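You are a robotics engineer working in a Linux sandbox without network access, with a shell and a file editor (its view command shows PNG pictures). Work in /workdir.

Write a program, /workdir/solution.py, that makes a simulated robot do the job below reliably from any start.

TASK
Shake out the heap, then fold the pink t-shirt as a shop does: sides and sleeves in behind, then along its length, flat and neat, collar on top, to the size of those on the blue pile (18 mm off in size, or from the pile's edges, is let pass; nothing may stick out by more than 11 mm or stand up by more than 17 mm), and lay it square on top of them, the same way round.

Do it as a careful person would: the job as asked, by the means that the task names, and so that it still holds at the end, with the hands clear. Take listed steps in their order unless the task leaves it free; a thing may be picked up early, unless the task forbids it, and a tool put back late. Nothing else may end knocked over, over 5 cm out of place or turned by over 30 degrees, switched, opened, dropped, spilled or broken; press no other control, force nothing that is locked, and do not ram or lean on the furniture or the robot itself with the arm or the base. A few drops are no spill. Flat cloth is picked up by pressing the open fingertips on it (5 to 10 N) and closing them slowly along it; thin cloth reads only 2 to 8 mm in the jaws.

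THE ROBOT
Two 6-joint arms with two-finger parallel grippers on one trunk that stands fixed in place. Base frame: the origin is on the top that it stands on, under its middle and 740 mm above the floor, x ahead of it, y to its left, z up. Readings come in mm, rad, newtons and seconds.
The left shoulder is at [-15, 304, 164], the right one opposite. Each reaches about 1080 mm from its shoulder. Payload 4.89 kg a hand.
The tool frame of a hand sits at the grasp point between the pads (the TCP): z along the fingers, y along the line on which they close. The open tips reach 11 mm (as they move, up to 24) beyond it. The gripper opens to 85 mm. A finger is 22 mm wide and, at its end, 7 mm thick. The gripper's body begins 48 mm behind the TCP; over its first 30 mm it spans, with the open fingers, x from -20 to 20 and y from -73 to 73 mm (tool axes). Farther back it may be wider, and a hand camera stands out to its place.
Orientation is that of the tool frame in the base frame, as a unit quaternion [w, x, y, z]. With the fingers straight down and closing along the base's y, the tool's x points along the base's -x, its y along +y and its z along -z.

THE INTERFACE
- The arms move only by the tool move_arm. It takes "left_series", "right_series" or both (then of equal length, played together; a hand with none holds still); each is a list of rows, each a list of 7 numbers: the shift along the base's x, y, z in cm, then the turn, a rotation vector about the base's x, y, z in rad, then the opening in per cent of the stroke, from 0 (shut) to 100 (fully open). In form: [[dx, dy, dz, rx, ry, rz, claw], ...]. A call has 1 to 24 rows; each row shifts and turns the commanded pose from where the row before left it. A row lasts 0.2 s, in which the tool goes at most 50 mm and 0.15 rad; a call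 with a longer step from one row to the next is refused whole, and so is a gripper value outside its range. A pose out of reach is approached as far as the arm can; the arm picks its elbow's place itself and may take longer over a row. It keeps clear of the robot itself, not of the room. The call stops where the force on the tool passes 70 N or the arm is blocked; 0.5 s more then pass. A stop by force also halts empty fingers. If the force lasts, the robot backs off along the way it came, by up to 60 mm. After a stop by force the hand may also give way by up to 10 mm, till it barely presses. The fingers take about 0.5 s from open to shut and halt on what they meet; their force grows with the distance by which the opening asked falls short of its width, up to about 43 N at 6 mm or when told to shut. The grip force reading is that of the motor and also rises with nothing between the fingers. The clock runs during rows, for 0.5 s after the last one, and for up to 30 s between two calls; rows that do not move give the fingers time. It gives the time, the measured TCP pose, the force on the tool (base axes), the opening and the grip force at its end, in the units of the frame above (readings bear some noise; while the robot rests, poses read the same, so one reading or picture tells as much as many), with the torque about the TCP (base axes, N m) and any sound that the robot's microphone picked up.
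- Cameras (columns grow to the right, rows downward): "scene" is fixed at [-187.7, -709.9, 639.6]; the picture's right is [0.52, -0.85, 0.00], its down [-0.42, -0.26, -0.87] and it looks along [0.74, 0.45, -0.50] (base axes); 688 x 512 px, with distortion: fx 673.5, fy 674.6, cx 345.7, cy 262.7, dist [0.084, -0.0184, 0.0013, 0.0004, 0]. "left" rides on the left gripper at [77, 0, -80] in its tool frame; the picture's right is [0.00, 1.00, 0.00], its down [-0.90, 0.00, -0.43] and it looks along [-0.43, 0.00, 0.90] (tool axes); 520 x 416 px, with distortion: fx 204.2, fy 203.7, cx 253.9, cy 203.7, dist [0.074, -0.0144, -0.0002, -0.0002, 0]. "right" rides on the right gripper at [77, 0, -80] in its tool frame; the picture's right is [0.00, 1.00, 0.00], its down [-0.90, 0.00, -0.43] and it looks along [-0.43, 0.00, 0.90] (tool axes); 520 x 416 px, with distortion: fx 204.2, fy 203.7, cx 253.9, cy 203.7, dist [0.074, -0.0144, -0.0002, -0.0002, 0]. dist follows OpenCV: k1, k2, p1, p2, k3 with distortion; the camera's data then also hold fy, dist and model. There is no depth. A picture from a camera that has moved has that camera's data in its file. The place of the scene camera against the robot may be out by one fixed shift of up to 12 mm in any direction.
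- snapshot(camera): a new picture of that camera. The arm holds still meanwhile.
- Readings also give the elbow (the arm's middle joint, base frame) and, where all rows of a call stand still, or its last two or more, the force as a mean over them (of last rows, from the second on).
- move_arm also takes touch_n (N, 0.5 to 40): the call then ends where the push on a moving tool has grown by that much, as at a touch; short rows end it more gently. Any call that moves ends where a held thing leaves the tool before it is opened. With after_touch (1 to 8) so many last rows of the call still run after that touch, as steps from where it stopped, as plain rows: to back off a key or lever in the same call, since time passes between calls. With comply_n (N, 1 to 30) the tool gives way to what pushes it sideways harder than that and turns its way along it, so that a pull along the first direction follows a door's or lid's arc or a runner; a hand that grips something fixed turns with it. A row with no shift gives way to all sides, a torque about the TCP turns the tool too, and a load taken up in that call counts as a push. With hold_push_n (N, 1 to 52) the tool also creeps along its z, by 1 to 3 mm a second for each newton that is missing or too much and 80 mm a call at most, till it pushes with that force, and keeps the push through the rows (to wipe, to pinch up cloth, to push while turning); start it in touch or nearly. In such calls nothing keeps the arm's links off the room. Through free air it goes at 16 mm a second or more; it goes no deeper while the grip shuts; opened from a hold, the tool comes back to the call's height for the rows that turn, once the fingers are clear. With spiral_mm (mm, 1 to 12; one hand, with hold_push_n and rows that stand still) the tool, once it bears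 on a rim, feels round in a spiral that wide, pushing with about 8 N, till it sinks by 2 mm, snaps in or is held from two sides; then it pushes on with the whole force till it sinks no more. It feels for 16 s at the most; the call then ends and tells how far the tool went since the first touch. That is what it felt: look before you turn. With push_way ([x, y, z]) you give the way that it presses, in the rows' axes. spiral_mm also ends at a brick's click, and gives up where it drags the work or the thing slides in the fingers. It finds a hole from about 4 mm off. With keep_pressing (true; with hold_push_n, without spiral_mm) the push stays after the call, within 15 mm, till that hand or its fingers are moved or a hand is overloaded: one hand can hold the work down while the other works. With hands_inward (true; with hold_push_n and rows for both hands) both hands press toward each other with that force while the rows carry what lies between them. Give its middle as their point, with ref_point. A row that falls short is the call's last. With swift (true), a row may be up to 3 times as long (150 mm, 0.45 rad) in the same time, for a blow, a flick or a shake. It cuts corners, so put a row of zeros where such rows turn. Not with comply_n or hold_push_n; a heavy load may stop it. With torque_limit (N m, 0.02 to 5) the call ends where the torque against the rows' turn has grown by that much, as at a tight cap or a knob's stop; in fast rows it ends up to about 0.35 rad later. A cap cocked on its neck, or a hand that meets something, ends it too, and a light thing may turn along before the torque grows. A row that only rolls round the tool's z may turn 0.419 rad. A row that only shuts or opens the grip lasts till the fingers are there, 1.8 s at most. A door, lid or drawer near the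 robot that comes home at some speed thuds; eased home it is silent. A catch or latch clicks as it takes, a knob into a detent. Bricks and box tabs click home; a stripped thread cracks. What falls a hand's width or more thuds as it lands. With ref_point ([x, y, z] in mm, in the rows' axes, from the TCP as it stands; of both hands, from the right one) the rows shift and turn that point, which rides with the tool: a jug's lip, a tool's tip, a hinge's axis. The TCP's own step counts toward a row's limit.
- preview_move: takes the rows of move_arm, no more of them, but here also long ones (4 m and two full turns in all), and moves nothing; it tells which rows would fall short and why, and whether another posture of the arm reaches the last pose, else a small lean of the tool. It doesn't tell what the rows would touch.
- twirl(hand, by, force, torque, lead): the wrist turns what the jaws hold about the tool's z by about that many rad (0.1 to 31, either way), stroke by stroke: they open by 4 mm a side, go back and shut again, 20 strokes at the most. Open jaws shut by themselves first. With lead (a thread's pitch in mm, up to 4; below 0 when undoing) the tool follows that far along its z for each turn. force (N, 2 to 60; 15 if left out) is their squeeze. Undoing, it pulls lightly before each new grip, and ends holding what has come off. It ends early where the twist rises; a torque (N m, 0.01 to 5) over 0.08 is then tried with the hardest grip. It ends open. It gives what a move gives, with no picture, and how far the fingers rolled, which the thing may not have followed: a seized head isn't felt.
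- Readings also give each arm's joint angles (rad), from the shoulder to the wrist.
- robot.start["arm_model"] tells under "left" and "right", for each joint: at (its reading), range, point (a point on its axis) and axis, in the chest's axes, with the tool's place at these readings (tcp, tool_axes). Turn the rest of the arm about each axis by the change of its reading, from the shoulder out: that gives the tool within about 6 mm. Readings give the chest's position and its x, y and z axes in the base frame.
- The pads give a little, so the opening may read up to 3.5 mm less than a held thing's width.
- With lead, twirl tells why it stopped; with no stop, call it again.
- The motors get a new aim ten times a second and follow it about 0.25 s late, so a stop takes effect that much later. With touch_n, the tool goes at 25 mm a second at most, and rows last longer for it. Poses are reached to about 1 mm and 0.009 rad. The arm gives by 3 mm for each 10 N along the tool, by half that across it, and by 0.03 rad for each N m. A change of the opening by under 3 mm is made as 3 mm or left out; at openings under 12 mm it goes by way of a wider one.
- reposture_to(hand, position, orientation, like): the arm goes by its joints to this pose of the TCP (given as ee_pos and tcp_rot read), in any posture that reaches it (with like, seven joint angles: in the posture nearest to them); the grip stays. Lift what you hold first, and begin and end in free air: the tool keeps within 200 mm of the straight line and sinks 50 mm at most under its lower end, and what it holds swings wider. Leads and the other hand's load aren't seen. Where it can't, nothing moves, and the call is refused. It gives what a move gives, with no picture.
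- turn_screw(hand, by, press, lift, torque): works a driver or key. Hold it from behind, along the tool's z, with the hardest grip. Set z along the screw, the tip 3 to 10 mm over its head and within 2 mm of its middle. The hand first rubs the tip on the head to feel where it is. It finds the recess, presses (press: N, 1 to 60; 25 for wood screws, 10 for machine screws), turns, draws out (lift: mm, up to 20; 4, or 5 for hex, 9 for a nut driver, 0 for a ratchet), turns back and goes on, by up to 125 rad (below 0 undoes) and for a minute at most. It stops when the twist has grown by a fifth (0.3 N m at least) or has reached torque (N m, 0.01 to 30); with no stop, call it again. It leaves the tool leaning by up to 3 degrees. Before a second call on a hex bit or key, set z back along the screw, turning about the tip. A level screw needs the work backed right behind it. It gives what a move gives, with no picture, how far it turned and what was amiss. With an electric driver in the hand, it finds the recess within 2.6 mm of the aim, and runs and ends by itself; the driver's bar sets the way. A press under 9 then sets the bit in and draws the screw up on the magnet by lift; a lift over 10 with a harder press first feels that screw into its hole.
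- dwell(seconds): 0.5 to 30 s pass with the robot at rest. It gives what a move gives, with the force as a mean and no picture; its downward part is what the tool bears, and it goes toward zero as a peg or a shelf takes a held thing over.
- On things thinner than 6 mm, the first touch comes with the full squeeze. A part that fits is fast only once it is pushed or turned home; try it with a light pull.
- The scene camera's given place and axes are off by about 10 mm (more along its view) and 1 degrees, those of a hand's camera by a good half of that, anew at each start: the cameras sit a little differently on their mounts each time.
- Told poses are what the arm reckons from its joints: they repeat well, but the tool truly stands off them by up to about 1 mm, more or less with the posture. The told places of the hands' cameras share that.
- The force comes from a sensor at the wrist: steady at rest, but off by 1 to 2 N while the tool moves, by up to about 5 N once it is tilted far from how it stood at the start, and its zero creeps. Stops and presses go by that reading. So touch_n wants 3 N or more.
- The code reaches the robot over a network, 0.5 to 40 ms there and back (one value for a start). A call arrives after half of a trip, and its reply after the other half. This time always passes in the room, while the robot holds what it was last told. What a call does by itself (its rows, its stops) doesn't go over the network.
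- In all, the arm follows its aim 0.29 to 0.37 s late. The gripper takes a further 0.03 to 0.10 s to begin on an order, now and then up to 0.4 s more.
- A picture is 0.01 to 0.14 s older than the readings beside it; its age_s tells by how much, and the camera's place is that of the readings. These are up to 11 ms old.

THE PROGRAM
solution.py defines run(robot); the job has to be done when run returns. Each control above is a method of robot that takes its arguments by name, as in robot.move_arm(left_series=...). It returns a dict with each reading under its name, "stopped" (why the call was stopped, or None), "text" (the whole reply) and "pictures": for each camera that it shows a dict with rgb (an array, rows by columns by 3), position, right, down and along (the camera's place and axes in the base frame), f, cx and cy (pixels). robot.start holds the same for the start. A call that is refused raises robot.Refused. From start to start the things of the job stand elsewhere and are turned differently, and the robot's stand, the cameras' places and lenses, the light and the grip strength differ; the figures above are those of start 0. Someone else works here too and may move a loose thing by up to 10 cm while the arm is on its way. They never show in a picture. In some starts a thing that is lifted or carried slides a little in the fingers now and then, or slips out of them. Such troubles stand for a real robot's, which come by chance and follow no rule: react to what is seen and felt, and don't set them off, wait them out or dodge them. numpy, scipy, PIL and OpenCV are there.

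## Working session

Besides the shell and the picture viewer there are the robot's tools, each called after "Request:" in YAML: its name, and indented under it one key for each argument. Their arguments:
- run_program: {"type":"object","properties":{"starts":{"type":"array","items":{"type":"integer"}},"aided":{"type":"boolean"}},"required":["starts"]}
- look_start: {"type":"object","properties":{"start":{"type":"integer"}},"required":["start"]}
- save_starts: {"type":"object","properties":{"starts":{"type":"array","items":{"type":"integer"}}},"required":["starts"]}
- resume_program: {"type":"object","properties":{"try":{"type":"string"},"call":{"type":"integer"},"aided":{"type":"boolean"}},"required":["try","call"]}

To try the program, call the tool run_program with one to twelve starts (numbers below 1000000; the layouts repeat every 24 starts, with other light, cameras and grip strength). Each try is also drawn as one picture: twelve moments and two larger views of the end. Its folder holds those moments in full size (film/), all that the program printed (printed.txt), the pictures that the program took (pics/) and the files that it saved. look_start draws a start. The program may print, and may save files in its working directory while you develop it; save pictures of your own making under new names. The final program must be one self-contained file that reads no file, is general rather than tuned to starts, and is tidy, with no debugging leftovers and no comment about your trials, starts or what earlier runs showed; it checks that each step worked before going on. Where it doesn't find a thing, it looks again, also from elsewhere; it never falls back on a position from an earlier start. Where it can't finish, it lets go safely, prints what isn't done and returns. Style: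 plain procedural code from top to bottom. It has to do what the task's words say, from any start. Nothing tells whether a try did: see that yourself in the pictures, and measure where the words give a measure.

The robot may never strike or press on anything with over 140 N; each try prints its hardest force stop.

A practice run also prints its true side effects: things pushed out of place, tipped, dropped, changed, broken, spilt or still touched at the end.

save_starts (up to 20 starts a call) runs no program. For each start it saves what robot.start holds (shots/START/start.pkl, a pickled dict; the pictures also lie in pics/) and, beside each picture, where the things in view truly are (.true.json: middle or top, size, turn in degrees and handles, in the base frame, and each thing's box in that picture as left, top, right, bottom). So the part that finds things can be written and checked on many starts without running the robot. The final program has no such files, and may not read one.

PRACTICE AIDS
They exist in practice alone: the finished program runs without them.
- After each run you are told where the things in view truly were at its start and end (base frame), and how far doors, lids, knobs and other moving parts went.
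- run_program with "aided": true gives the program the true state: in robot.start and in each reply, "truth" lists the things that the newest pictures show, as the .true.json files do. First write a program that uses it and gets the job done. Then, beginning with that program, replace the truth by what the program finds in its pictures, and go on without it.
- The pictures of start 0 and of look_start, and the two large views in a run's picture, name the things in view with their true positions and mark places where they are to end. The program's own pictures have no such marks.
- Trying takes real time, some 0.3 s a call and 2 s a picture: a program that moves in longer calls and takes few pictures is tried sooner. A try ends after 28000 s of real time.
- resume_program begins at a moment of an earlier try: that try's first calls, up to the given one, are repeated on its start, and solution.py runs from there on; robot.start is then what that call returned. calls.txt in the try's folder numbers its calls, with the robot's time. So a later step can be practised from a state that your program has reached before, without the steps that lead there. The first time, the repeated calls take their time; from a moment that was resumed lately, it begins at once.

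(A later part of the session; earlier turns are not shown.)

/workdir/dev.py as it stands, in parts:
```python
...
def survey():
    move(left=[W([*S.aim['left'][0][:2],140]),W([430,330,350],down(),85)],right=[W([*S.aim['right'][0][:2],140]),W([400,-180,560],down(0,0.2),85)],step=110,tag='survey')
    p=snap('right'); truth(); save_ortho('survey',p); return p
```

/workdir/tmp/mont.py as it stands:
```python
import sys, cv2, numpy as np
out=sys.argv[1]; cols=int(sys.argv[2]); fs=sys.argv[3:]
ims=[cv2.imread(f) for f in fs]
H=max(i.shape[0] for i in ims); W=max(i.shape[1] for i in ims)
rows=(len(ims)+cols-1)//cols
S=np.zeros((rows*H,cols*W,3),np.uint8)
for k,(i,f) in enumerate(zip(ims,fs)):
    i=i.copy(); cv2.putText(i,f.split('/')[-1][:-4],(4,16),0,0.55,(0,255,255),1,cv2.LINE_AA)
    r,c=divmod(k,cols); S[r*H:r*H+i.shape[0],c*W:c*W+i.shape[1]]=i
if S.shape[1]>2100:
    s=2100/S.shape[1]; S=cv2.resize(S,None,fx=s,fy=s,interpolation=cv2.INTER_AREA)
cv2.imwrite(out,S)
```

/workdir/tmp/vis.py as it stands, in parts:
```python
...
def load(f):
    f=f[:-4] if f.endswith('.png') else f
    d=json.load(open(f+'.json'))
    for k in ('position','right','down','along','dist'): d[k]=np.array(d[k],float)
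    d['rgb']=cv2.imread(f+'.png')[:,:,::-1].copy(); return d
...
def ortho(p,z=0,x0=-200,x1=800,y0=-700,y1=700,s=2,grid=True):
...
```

View /workdir/start0/pics/000_scene.png

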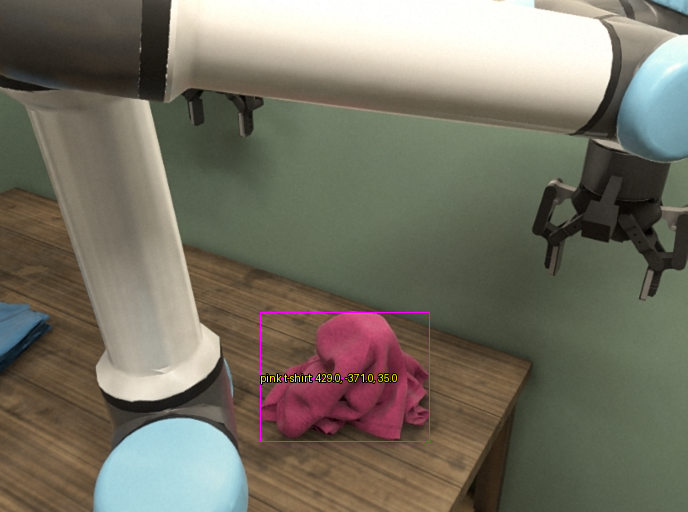

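```bash
cd /workdir; python3 tmp/mont.py tmp/m.png 3 runs/009_start10/o0[1-5]*.png runs/009_start13/o04*.png; cat runs/009_start10/printed.txt | cut -c1-330 | tail -70
```

```text
TRUTH {'centre': [402.0, -379.0, 35.0], 'top_z': 128.0, 'own_corners': [[322.0, -371.0, 2.0], [399.0, -356.0, 1.0], [414.0, -478.0, 1.0], [345.0, -303.0, 3.0]], 'lies_open': 0.17, 'neck': [492.0, -435.0, 2.0]}
[24s t=2.4]  L[450 350 330] F[ 0.4 -0.1 -0.3] w85.3 g0.1 R[ 402 -379   46] F[-0.1  0.   0.4] w85.3 g0.9 
[96s t=8.2] lift L[450 400 330] F[ 0.2  0.  -0.2] w85.3 g0.0 R[450 -20 420] F[-0.8  0.2 -3.5] w17.6 g29.1 
[120s t=10.0] shake L[450 400 330] F[-0.1 -0.1  0.1] w85.3 g0.0 R[450 -20 420] F[-1.2  0.1 -3.4] w17.6 g28.9 
[155s t=12.8] line L[480 129 380] F[-0.2  0.3 -0.4] w85.3 g0.0 R[ 480 -290   51] F[0.3 1.4 2.5] w17.6 g28.9 
TRUTH {'centre': [476.0, -267.0, 23.0], 'top_z': 84.0, 'own_corners': [[417.0, -207.0, 21.0], [493.0, -263.0, 2.0], [503.0, -316.0, 1.0], [398.0, -91.0, 4.0]], 'lies_open': 0.25, 'neck': [579.0, -254.0, 3.0]}
end [413.5 -98.1] [-0.5  0.9] len 203.06464552907906
[183s t=14.7] hover L[414 -99  42] F[-0.3 -0.1  0. ] w55.2 g0.0 R[ 480 -290   51] F[0.3 1.5 2.3] w17.6 g28.9 
[199s t=15.7] press L[413 -99  22] F[-0.7  0.6  3.4] w55.6 g0.0 R[ 480 -290   51] F[0.2 1.8 2.2] w17.6 g29.4 
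[257s t=21.1] lift L[450  19 650] F[2.  0.3 0.2] w4.3 g31.3 R[ 450 -400  331] F[-0.1  0.2 -0.5] w85.3 g0.2 
[269s t=22.9] shake L[450  20 650] F[1.9 0.1 0.1] w4.3 g30.6 R[ 450 -400  330] F[-0.1  0.  -0.4] w85.3 g0.1 
[295s t=26.9] line L[481 519  50] F[-0.3 -0.1 -0.4] w4.3 g30.7 R[ 480 -132  380] F[-0.8  0.2 -0.3] w85.3 g0.2 
TRUTH {'centre': [478.0, 237.0, 15.0], 'top_z': 48.0, 'own_corners': [[441.0, 230.0, 1.0], [459.0, -36.0, 4.0], [505.0, 60.0, 12.0], [480.0, 520.0, 36.0]], 'lies_open': 0.39, 'neck': [549.0, 318.0, 2.0]}
end [460.8 -20.2] [-0.2 -1. ] len 540.5820588425659
[316s t=29.4] hover L[481 519  50] F[-0.2 -0.1 -0.5] w4.3 g30.9 R[461 -22  41] F[ 0.3  0.2 -0.4] w55.2 g0.0 
[324s t=30.4] press L[481 519  50] F[-0.2 -0.2 -0.7] w4.3 g30.7 R[460 -21  22] F[-0.9  0.   2.5] w55.2 g0.9 
[410s t=40.8] lift L[450 400 330] F[-0.2 -0.1 -0.4] w85.3 g0.1 R[451 -22 650] F[-0.2  0.4 -3.9] w3.2 g30.8 
[424s t=42.6] shake L[450 400 330] F[-0.2  0.1 -0.3] w85.3 g0.1 R[450 -21 650] F[ 0.1  0.6 -3.5] w3.2 g30.9 
[455s t=46.0] line L[480 129 379] F[-0.5  0.3 -0.4] w85.3 g0.1 R[ 480 -521   49] F[-0.1  0.4 -0.4] w3.2 g31.0 
TRUTH {'centre': [493.0, -217.0, 13.0], 'top_z': 44.0, 'own_corners': [[474.0, -289.0, 2.0], [480.0, -529.0, 38.0], [435.0, -155.0, 7.0], [472.0, 41.0, 10.0]], 'lies_open': 0.47, 'neck': [505.0, -73.0, 2.0]}
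end [477.6  29.9] [-0.5  0.9] len 549.9345818478214
[474s t=47.7] hover L[478  30  41] F[-0.2  0.   0.7] w55.2 g0.1 R[ 480 -522   49] F[ 0.1  0.3 -0.2] w3.2 g31.0 
[480s t=48.7] press L[478  30  22] F[-1.1  0.2  3.9] w55.6 g0.8 R[ 480 -521   49] F[0.4 0.3 0. ] w3.2 g31.0 
[560s t=56.6] close L[479  29  26] F[ 1.5 -1.2  8.8] w5.2 g8.2 R[ 480 -521   49] F[ 0.4  0.5 -0.1] w3.2 g30.6 
span 549.9345818478214
[591s t=59.4] up L[301 105 439] F[-0.5 -0.3 -0.8] w4.8 g7.2 R[ 300 -446  439] F[ 0.7  0.5 -1.2] w3.2 g30.9 
TRUTH {'centre': [298.0, -165.0, 299.0], 'top_z': 437.0, 'own_corners': [[274.0, -215.0, 186.0], [300.0, -455.0, 428.0], [278.0, -280.0, 84.0], [302.0, 115.0, 432.0]], 'lies_open': 0.17, 'neck': [300.0, -22.0, 188.0]}
[619s t=62.0] lay L[580 105  39] F[-0.6 -0.9 -0.5] w4.8 g7.3 R[ 580 -446   40] F[-0.2  0.3 -0.7] w3.2 g31.1 
[630s t=63.4]  L[580 105  39] F[-0.5 -0.1 -0.4] w50.0 g0.0 R[ 581 -446   40] F[ 0.3  0.2 -0.9] w50.0 g0.1 
[632s t=65.2] survey L[430 330 349] F[-0.5  0.4 -0.3] w85.3 g0.1 R[ 400 -181  560] F[-0.3  0.4 -0.7] w85.3 g0.0 
TRUTH {'centre': [474.0, -165.0, 7.0], 'top_z': 32.0, 'own_corners': [[349.0, -211.0, 23.0], [578.0, -449.0, 24.0], [309.0, -279.0, 1.0], [591.0, 110.0, 23.0]], 'lies_open': 0.58, 'neck': [363.0, -23.0, 2.0]}
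TRUTH {'centre': [474.0, -165.0, 7.0], 'top_z': 32.0, 'own_corners': [[349.0, -211.0, 23.0], [578.0, -449.0, 24.0], [309.0, -279.0, 1.0], [591.0, 110.0, 23.0]], 'lies_open': 0.58, 'neck': [363.0, -23.0, 2.0]}
[637s t=67.5] hover L[584  97  42] F[-5.8 -1.3  0.5] w44.8 g0.0 R[ 320 -271   42] F[-0.1  0.4 -0.7] w45.2 g0.1 
[645s t=68.5] press L[584  97  35] F[0.3 0.  0.1] w45.2 g0.1 R[ 321 -271   34] F[-0.7 -0.3 -1.1] w45.2 g0.0 ['stops so far: 1, the hardest at 70 N', 'stopped in row 2 (left hand): the force on the tool passed its limit at 70 N (the readings are from after the stop); the commanded pose is now the measured one']
[783s t=80.7] close L[585  97  35] F[ 0.  -0.2  0.2] w4.1 g11.6 R[ 319 -271   34] F[0.3 0.  0. ] w3.2 g19.6 ['stops so far: 1, the hardest at 70 N']
[817s t=83.1] up L[329  70 480] F[-0.1 -0.2 -1.2] w4.1 g10.9 R[ 330 -330  479] F[ 0.1  0.2 -1. ] w3.2 g18.7 ['stops so far: 1, the hardest at 70 N']
[840s t=85.5] stretch L[330 114 480] F[-0.6 -1.1 -0.6] w4.1 g11.0 R[ 329 -375  480] F[ 0.2  1.4 -0.2] w3.2 g18.9 ['stops so far: 1, the hardest at 70 N']
span 489.0
TRUTH {'centre': [334.0, -148.0, 336.0], 'top_z': 476.0, 'own_corners': [[347.0, 13.0, 107.0], [321.0, -332.0, 115.0], [333.0, -398.0, 426.0], [331.0, 125.0, 467.0]], 'lies_open': 0.13, 'neck': [316.0, -130.0, 343.0]}
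[879s t=89.1] lay L[559 114  40] F[-0.8 -0.8 -0.6] w4.1 g11.5 R[ 559 -375   39] F[-0.2  0.2 -0.5] w3.2 g19.5 ['stops so far: 1, the hardest at 70 N']
[887s t=90.5]  L[560 115  40] F[-0.5  0.  -0.5] w49.6 g0.0 R[ 559 -375   39] F[ 0.7  0.3 -0.1] w49.6 g0.0 ['stops so far: 1, the hardest at 70 N']
[892s t=92.3] survey L[429 329 350] F[-0.4 -0.2 -0.5] w85.3 g0.0 R[ 399 -180  561] F[ 0.   0.3 -0.8] w85.3 g0.1 ['stops so far: 1, the hardest at 70 N']
TRUTH {'centre': [453.0, -148.0, 6.0], 'top_z': 25.0, 'own_corners': [[226.0, 15.0, 2.0], [233.0, -333.0, 9.0], [518.0, -396.0, 3.0], [572.0, 118.0, 10.0]], 'lies_open': 0.71, 'neck': [453.0, -130.0, 6.0]}
```

View /workdir/tmp/m.png

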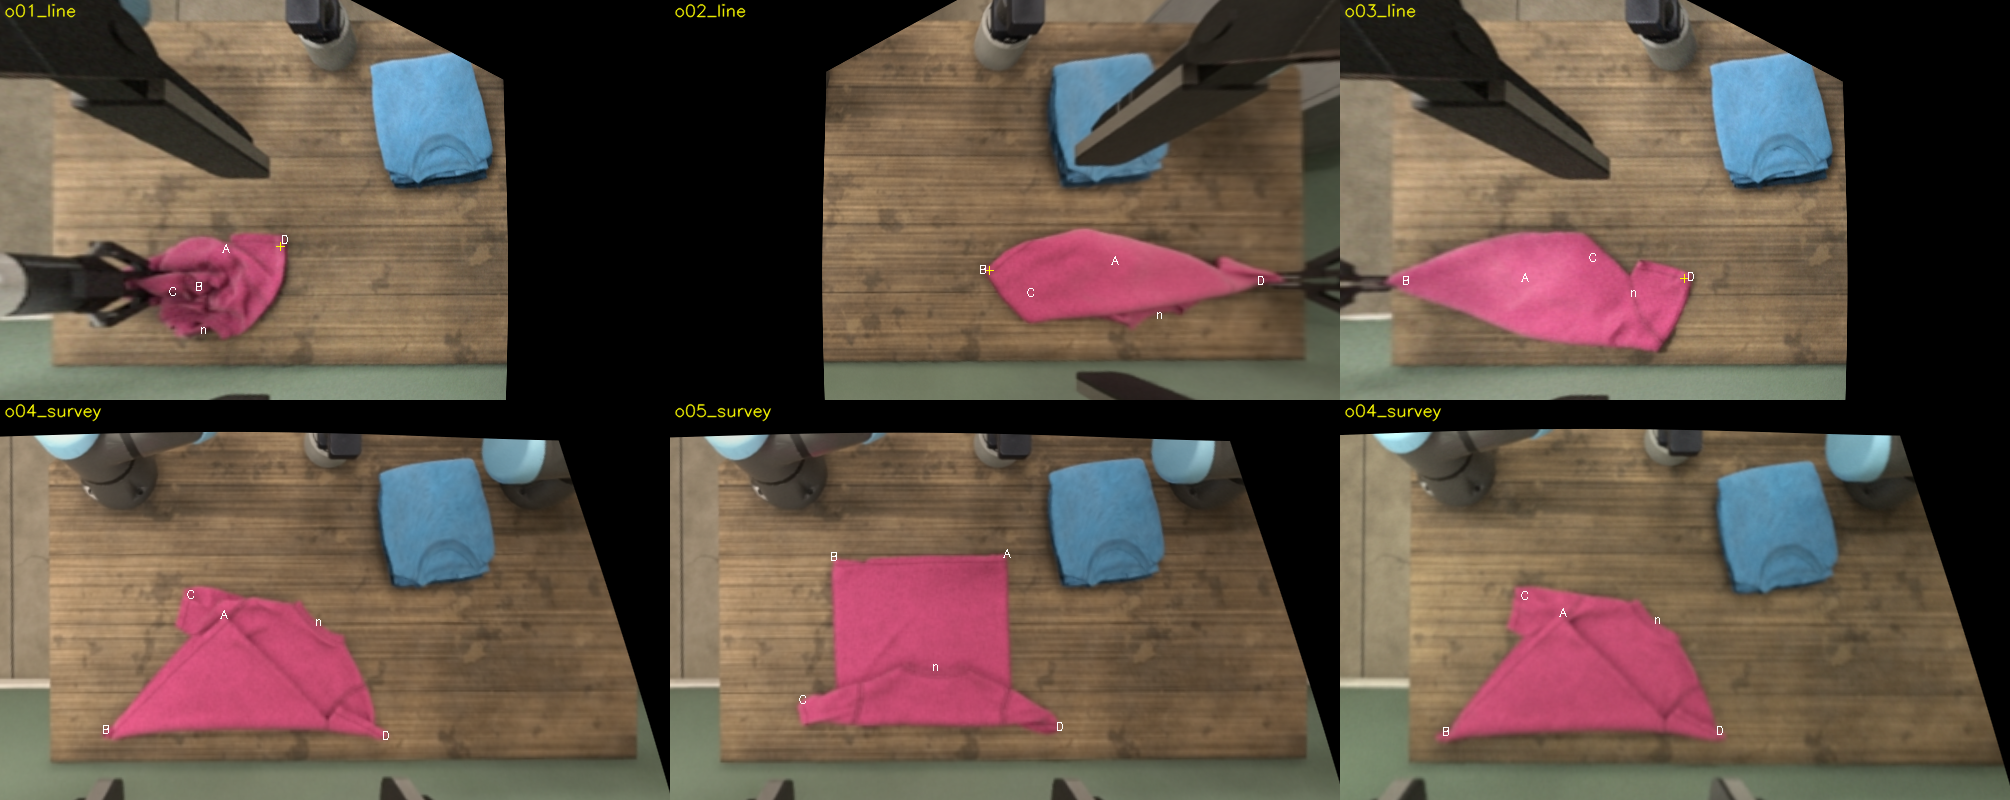

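View /workdir/runs/009_start10/film.png

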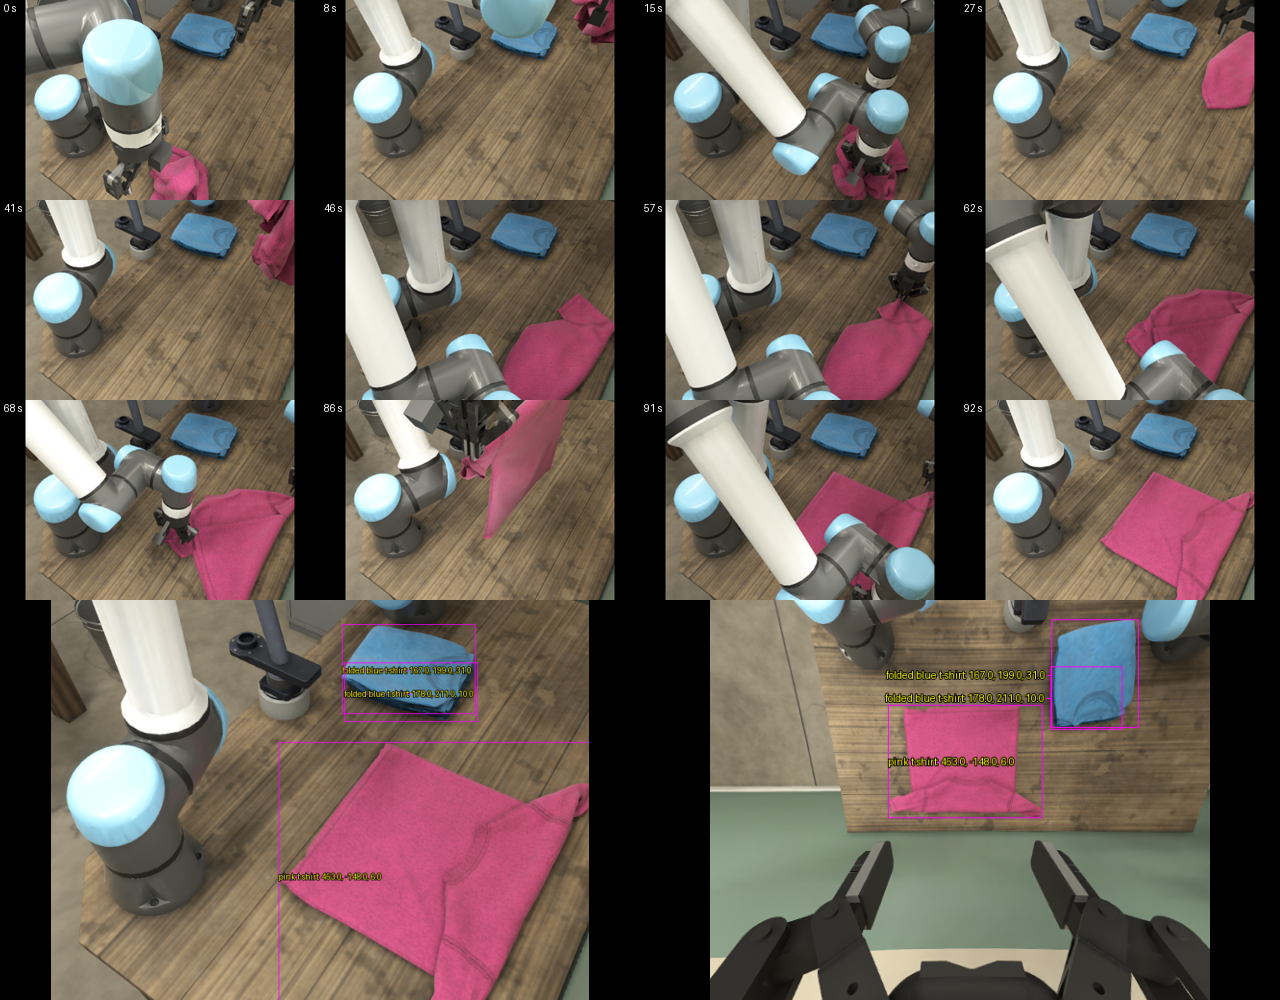

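```bash
cd /workdir; ls runs/009_start*/pics | head -80; cat > tmp/z.py <<'E'
import sys; sys.path.insert(0,'/workdir/tmp')
from vis import *
fs=sys.argv[1:]
ims=[ortho(load(f),z=3,x0=150,x1=660,y0=-520,y1=200,s=1.0,grid=False) for f in fs]
while len(ims)%2: ims.append(ims[0]*0)
cv2.imwrite('/workdir/tmp/m.png',np.vstack([np.hstack(ims[i:i+2]) for i in range(0,len(ims),2)]))
E
python3 tmp/z.py runs/009_start10/pics/034_right.png runs/009_start10/pics/048_right.png $(ls runs/009_start13/pics/*_right.png | tail -2); ls runs/009_start10/film
```

```text
runs/009_start10/pics:
000_left.json
000_left.png
000_right.json
000_right.png
000_scene.json
000_scene.png
006_left.json
006_left.png
015_right.json
015_right.png
023_left.json
023_left.png
029_left.json
029_left.png
034_right.json
034_right.png
042_left.json
042_left.png
043_scene.json
043_scene.png
048_right.json
048_right.png

runs/009_start13/pics:
000_left.json
000_left.png
000_right.json
000_right.png
000_scene.json
000_scene.png
006_left.json
006_left.png
015_right.json
015_right.png
023_left.json
023_left.png
029_left.json
029_left.png
034_right.json
034_right.png
042_left.json
042_left.png
043_scene.json
043_scene.png
048_right.json
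048_right.png

runs/009_start3/pics:
000_left.json
000_left.png
000_right.json
000_right.png
000_scene.json
000_scene.png
006_left.json
006_left.png
015_right.json
015_right.png
023_left.json
023_left.png
029_left.json
029_left.png
034_right.json
034_right.png

runs/009_start6/pics:
000_left.json
000_left.png
000_right.json
000_right.png
000_scene.json
000_scene.png
006_left.json
006_left.png
015_right.json
015_right.png
023_left.json
023_left.png
029_left.json
00_0s.png
01_8s.png
02_15s.png
03_27s.png
04_41s.png
05_46s.png
06_57s.png
07_62s.png
08_68s.png
09_86s.png
10_91s.png
11_92s.png
```

View /workdir/tmp/m.png

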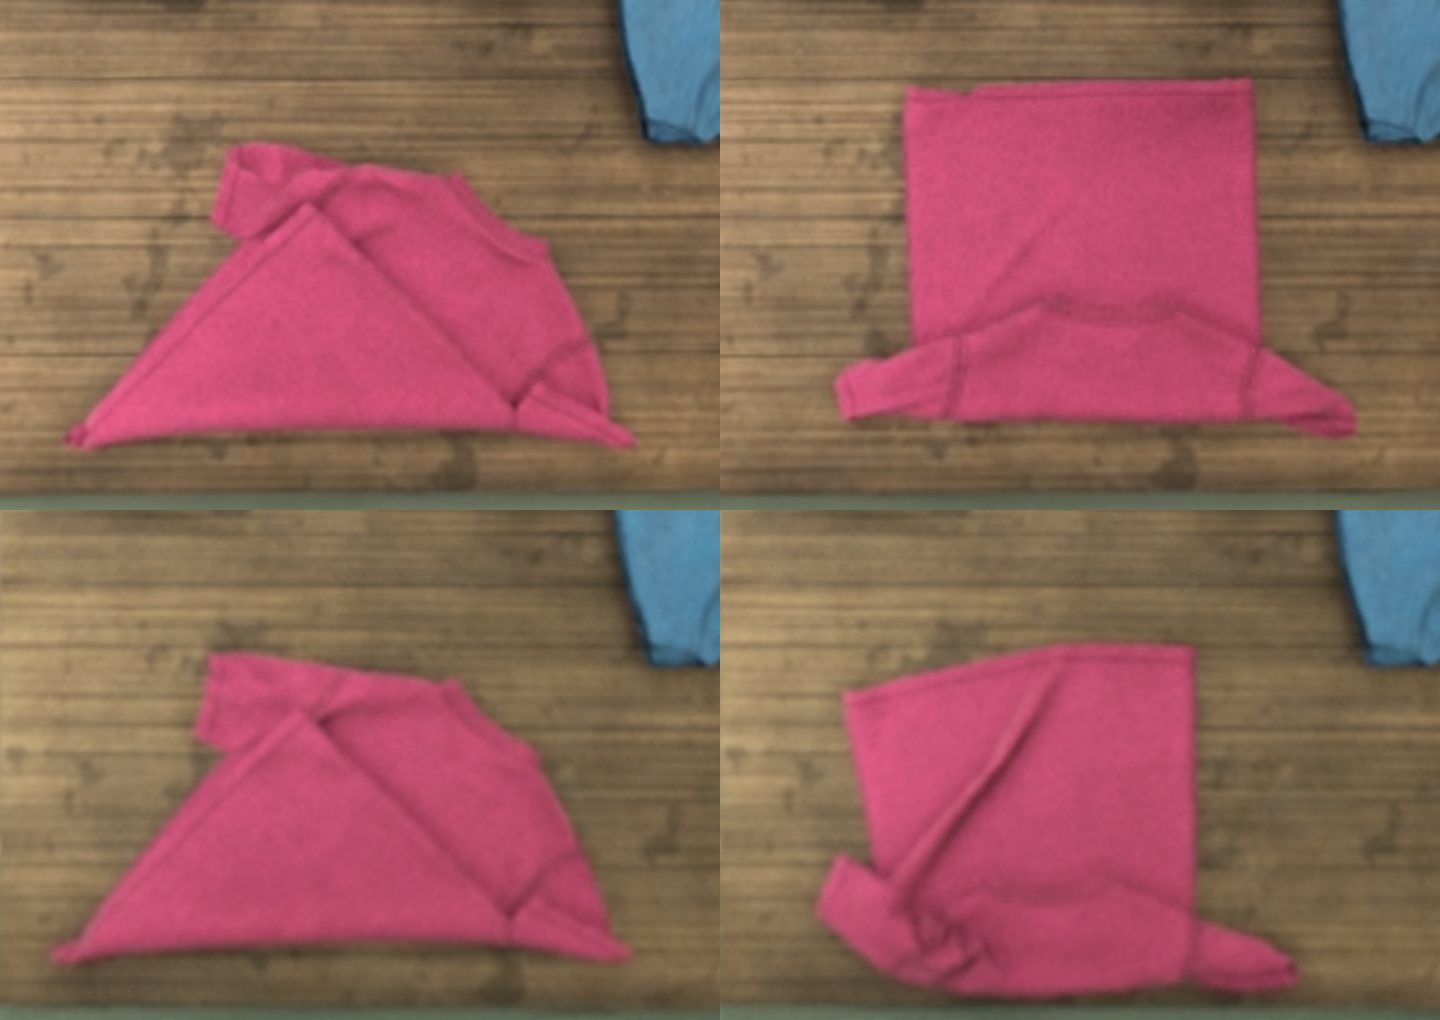

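```bash
cd /workdir; cat tmp/lay.py; python3 - <<'E'
import pickle,numpy as np,json,glob
np.set_printoptions(precision=2,suppress=True,linewidth=200)
d=pickle.load(open('shots/0/start.pkl','rb'))
for h in ('left','right'):
    m=d['arm_model'][h]
    for k,v in m.items(): print(h,k,np.array(v).tolist())
for s in range(24):
    r=f'runs/010_start{s}' if s<12 else f'runs/011_start{s}'
    pics,tr=pickle.load(open(r+'/survey.pkl','rb'))
    T={}
    for t in tr:
        for x in t or []:
            if 'blue' in x['name']: T[round(x['centre'][2])]=x
    if s==0: print(T)
    x=T[max(T)]
    print(s,{k:v for k,v in x.items() if k in('centre','yaw','turn','size','yaw_deg')})
E
```

```text
import sys; sys.path.insert(0,'/workdir')
from dev import *
import glob
ims=[]
for s in range(24):
    P,T=pickle.load(open(glob.glob(f'runs/01[01]_start{s}/survey.pkl')[0],'rb'))
    im=warp(P[0],P[0]['rgb'][:,:,::-1].copy(),0)
    for x in range(0,701,100):
        for y in range(-600,601,100): cv2.drawMarker(im,(int((y-Y0)/CELL),int((x-X0)/CELL)),(255,255,255),0,5)
    cv2.putText(im,str(s),(5,30),0,1,(0,255,255),2)
    ims.append(cv2.resize(im,None,fx=0.75,fy=0.75,interpolation=cv2.INTER_AREA))
cv2.imwrite('tmp/m.png',np.vstack([np.hstack(ims[r*4:r*4+4]) for r in range(6)]))
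left at [0.57701, 0.46042, 0.0, 1.09903, 1.55893, 1.56748, 0.57334]
left range [[-2.96706, 2.96706], [-1.65806, 1.95477], [0.0, 0.0], [0.03491, 2.86234], [-1.15192, 4.76475], [-2.96706, 2.96706], [-3.05433, 3.05433]]
left point [[60.0, 420.0, 0.0], [-15.3, 304.3, 0.0], [-15.3, 304.3, 0.0], [214.4, 311.1, 380.8], [542.9, 97.3, 385.3], [473.6, -9.1, 385.3], [557.2, -64.0, 285.3]]
left axis [[0.0, 0.0, -1.0], [0.5456, 0.8381, 0.0], [0.0, 0.0, 0.0], [0.5456, 0.8381, 0.0], [-0.5456, -0.8381, 0.0], [0.8381, -0.5456, -0.0004], [0.0022, 0.0025, 1.0]]
left slides [False, False, False, False, False, False, False]
left tcp [556.9, -64.3, 143.2]
left tool_axes [[-1.0, 0.0038, 0.0022], [0.0038, 1.0, -0.0025], [-0.0022, -0.0025, -1.0]]
right at [-0.79674, -0.07871, 0.0, 1.84202, 1.76435, 1.57027, -0.79674]
right range [[-2.96706, 2.96706], [-1.65806, 1.95477], [0.0, 0.0], [0.03491, 2.86234], [-1.15192, 4.76475], [-2.96706, 2.96706], [-3.05433, 3.05433]]
right point [[60.0, -420.0, 0.0], [158.7, -323.5, 0.0], [158.7, -323.5, 0.0], [41.6, -391.2, 423.7], [310.6, -666.3, 348.7], [401.4, -577.6, 348.7], [471.5, -649.1, 248.9]]
right axis [[0.0, 0.0, 1.0], [0.7151, 0.6991, 0.0], [0.0, 0.0, 0.0], [0.7151, 0.6991, 0.0], [-0.7151, -0.6991, 0.0], [-0.6991, 0.7151, -0.0011], [0.0011, -0.0005, -1.0]]
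right slides [False, False, False, False, False, False, False]
right tcp [471.6, -649.2, 106.8]
right tool_axes [[-1.0, 0.0, -0.0011], [0.0, 1.0, -0.0005], [0.0011, -0.0005, -1.0]]
{31: {'name': 'folded blue t-shirt', 'centre': [201.0, 184.0, 31.0], 'size': [215.0, 244.0, 21.0], 'yaw': -77.0, 'tilt': 0, 'foot_top_z': [21.0, 41.0]}, 10: {'name': 'folded blue t-shirt', 'centre': [211.0, 197.0, 10.0], 'size': [215.0, 244.0, 21.0], 'yaw': -80.0, 'tilt': 0, 'foot_top_z': [-2.0, 22.0]}}
0 {'centre': [201.0, 184.0, 31.0], 'size': [215.0, 244.0, 21.0], 'yaw': -77.0}
1 {'centre': [205.0, 218.0, 31.0], 'size': [215.0, 244.0, 21.0], 'yaw': -105.0}
2 {'centre': [196.0, 188.0, 31.0], 'size': [215.0, 244.0, 21.0], 'yaw': -110.0}
3 {'centre': [122.0, 183.0, 31.0], 'size': [215.0, 244.0, 21.0], 'yaw': -92.0}
4 {'centre': [213.0, 202.0, 31.0], 'size': [215.0, 244.0, 21.0], 'yaw': -77.0}
5 {'centre': [150.0, 204.0, 31.0], 'size': [215.0, 244.0, 21.0], 'yaw': -87.0}
6 {'centre': [219.0, 204.0, 31.0], 'size': [215.0, 244.0, 21.0], 'yaw': -61.0}
7 {'centre': [201.0, 205.0, 31.0], 'size': [215.0, 244.0, 21.0], 'yaw': -101.0}
8 {'centre': [166.0, 174.0, 31.0], 'size': [215.0, 244.0, 21.0], 'yaw': -90.0}
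9 {'centre': [98.0, 199.0, 31.0], 'size': [215.0, 244.0, 21.0], 'yaw': -77.0}
10 {'centre': [167.0, 199.0, 31.0], 'size': [215.0, 244.0, 21.0], 'yaw': -79.0}
11 {'centre': [185.0, 197.0, 31.0], 'size': [215.0, 244.0, 21.0], 'yaw': -110.0}
12 {'centre': [197.0, 170.0, 31.0], 'size': [215.0, 244.0, 21.0], 'yaw': -78.0}
13 {'centre': [178.0, 196.0, 31.0], 'size': [215.0, 244.0, 21.0], 'yaw': -77.0}
14 {'centre': [212.0, 79.0, 31.0], 'size': [215.0, 244.0, 21.0], 'yaw': -80.0}
15 {'centre': [205.0, 191.0, 31.0], 'size': [215.0, 244.0, 21.0], 'yaw': -76.0}
16 {'centre': [73.0, 204.0, 31.0], 'size': [215.0, 244.0, 21.0], 'yaw': -81.0}
17 {'centre': [159.0, 204.0, 31.0], 'size': [215.0, 244.0, 21.0], 'yaw': -69.0}
18 {'centre': [216.0, 155.0, 31.0], 'size': [215.0, 244.0, 21.0], 'yaw': -72.0}
19 {'centre': [189.0, 190.0, 31.0], 'size': [215.0, 244.0, 21.0], 'yaw': -97.0}
20 {'centre': [184.0, 205.0, 31.0], 'size': [215.0, 244.0, 21.0], 'yaw': -80.0}
21 {'centre': [150.0, 191.0, 31.0], 'size': [215.0, 244.0, 21.0], 'yaw': -96.0}
22 {'centre': [96.0, 204.0, 31.0], 'size': [215.0, 244.0, 21.0], 'yaw': -87.0}
23 {'centre': [116.0, 202.0, 31.0], 'size': [215.0, 244.0, 21.0], 'yaw': -95.0}
```

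```bash
cd /workdir; cat solution.py; cat runs/010_start0/calls.txt | cut -c1-150; python3 tmp/lay.py; python3 - <<'E'
import pickle,numpy as np,cv2
P,T=pickle.load(open('/workdir/runs/011_start16/survey.pkl','rb'))
print({k:(v if k!='rgb' else v.shape) for k,v in P[0].items()})
ims=[p['rgb'][:,:,::-1] for p in P]
cv2.imwrite('/workdir/tmp/m2.png',np.vstack([np.hstack(ims[0::2]),np.hstack(ims[1::2])]))
E
```

```text
import sys, os
sys.path.insert(0,'/workdir')
from dev import *
os.environ['Q']='1'
def run(robot):
    init(robot); P=[]; T=[]
    def shot(h):
        P.append(snap(h)); T.append(S.truth)
    L0,R0=S.aim['left'][0],S.aim['right'][0]
    move(left=W([430,330,420],inward('left',0.2),85),right=W([400,-180,540],down(0,0.25),85),step=120); shot('right'); shot('left')
    move(left=W([400,180,540],down(0,0.25)),right=W([430,-330,420],inward('right',0.2)),step=120); shot('right'); shot('left')
    move(left=W([290,170,260],down(0,0.4)),right=W([450,-220,240],down(-0.6,0.1)),step=120); shot('right'); shot('left')
    move(left=W([450,150,240],down(0.6,0.1)),right=W([380,-330,330],down(0,0.44)),step=120); shot('right'); shot('left')
    pickle.dump((P,T),open('survey.pkl','wb'))
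1 1.7 s move_arm
2 1.7 s snapshot
3 1.7 s snapshot
4 3.5 s move_arm
5 3.5 s snapshot
6 3.6 s snapshot
7 5.7 s move_arm
8 5.7 s snapshot
9 5.7 s snapshot
10 7.0 s move_arm
11 7.1 s snapshot
12 7.1 s snapshot
{'position': array([ 343.9, -179.8,  634.5]), 'right': array([-0.004 ,  1.    , -0.0078]), 'down': array([0.9797, 0.0055, 0.2003]), 'along': array([ 0.2003, -0.0068, -0.9797]), 'f': 204.2, 'cx': 253.9, 'cy': 203.7, 'fy': 203.7, 'dist': array([ 0.074 , -0.0144, -0.0002, -0.0002,  0.    ]), 'model': 'radial', 'age_s': 0.038, 'rgb': (416, 520, 3), 'hand': 'right', 'gap': 85}
```

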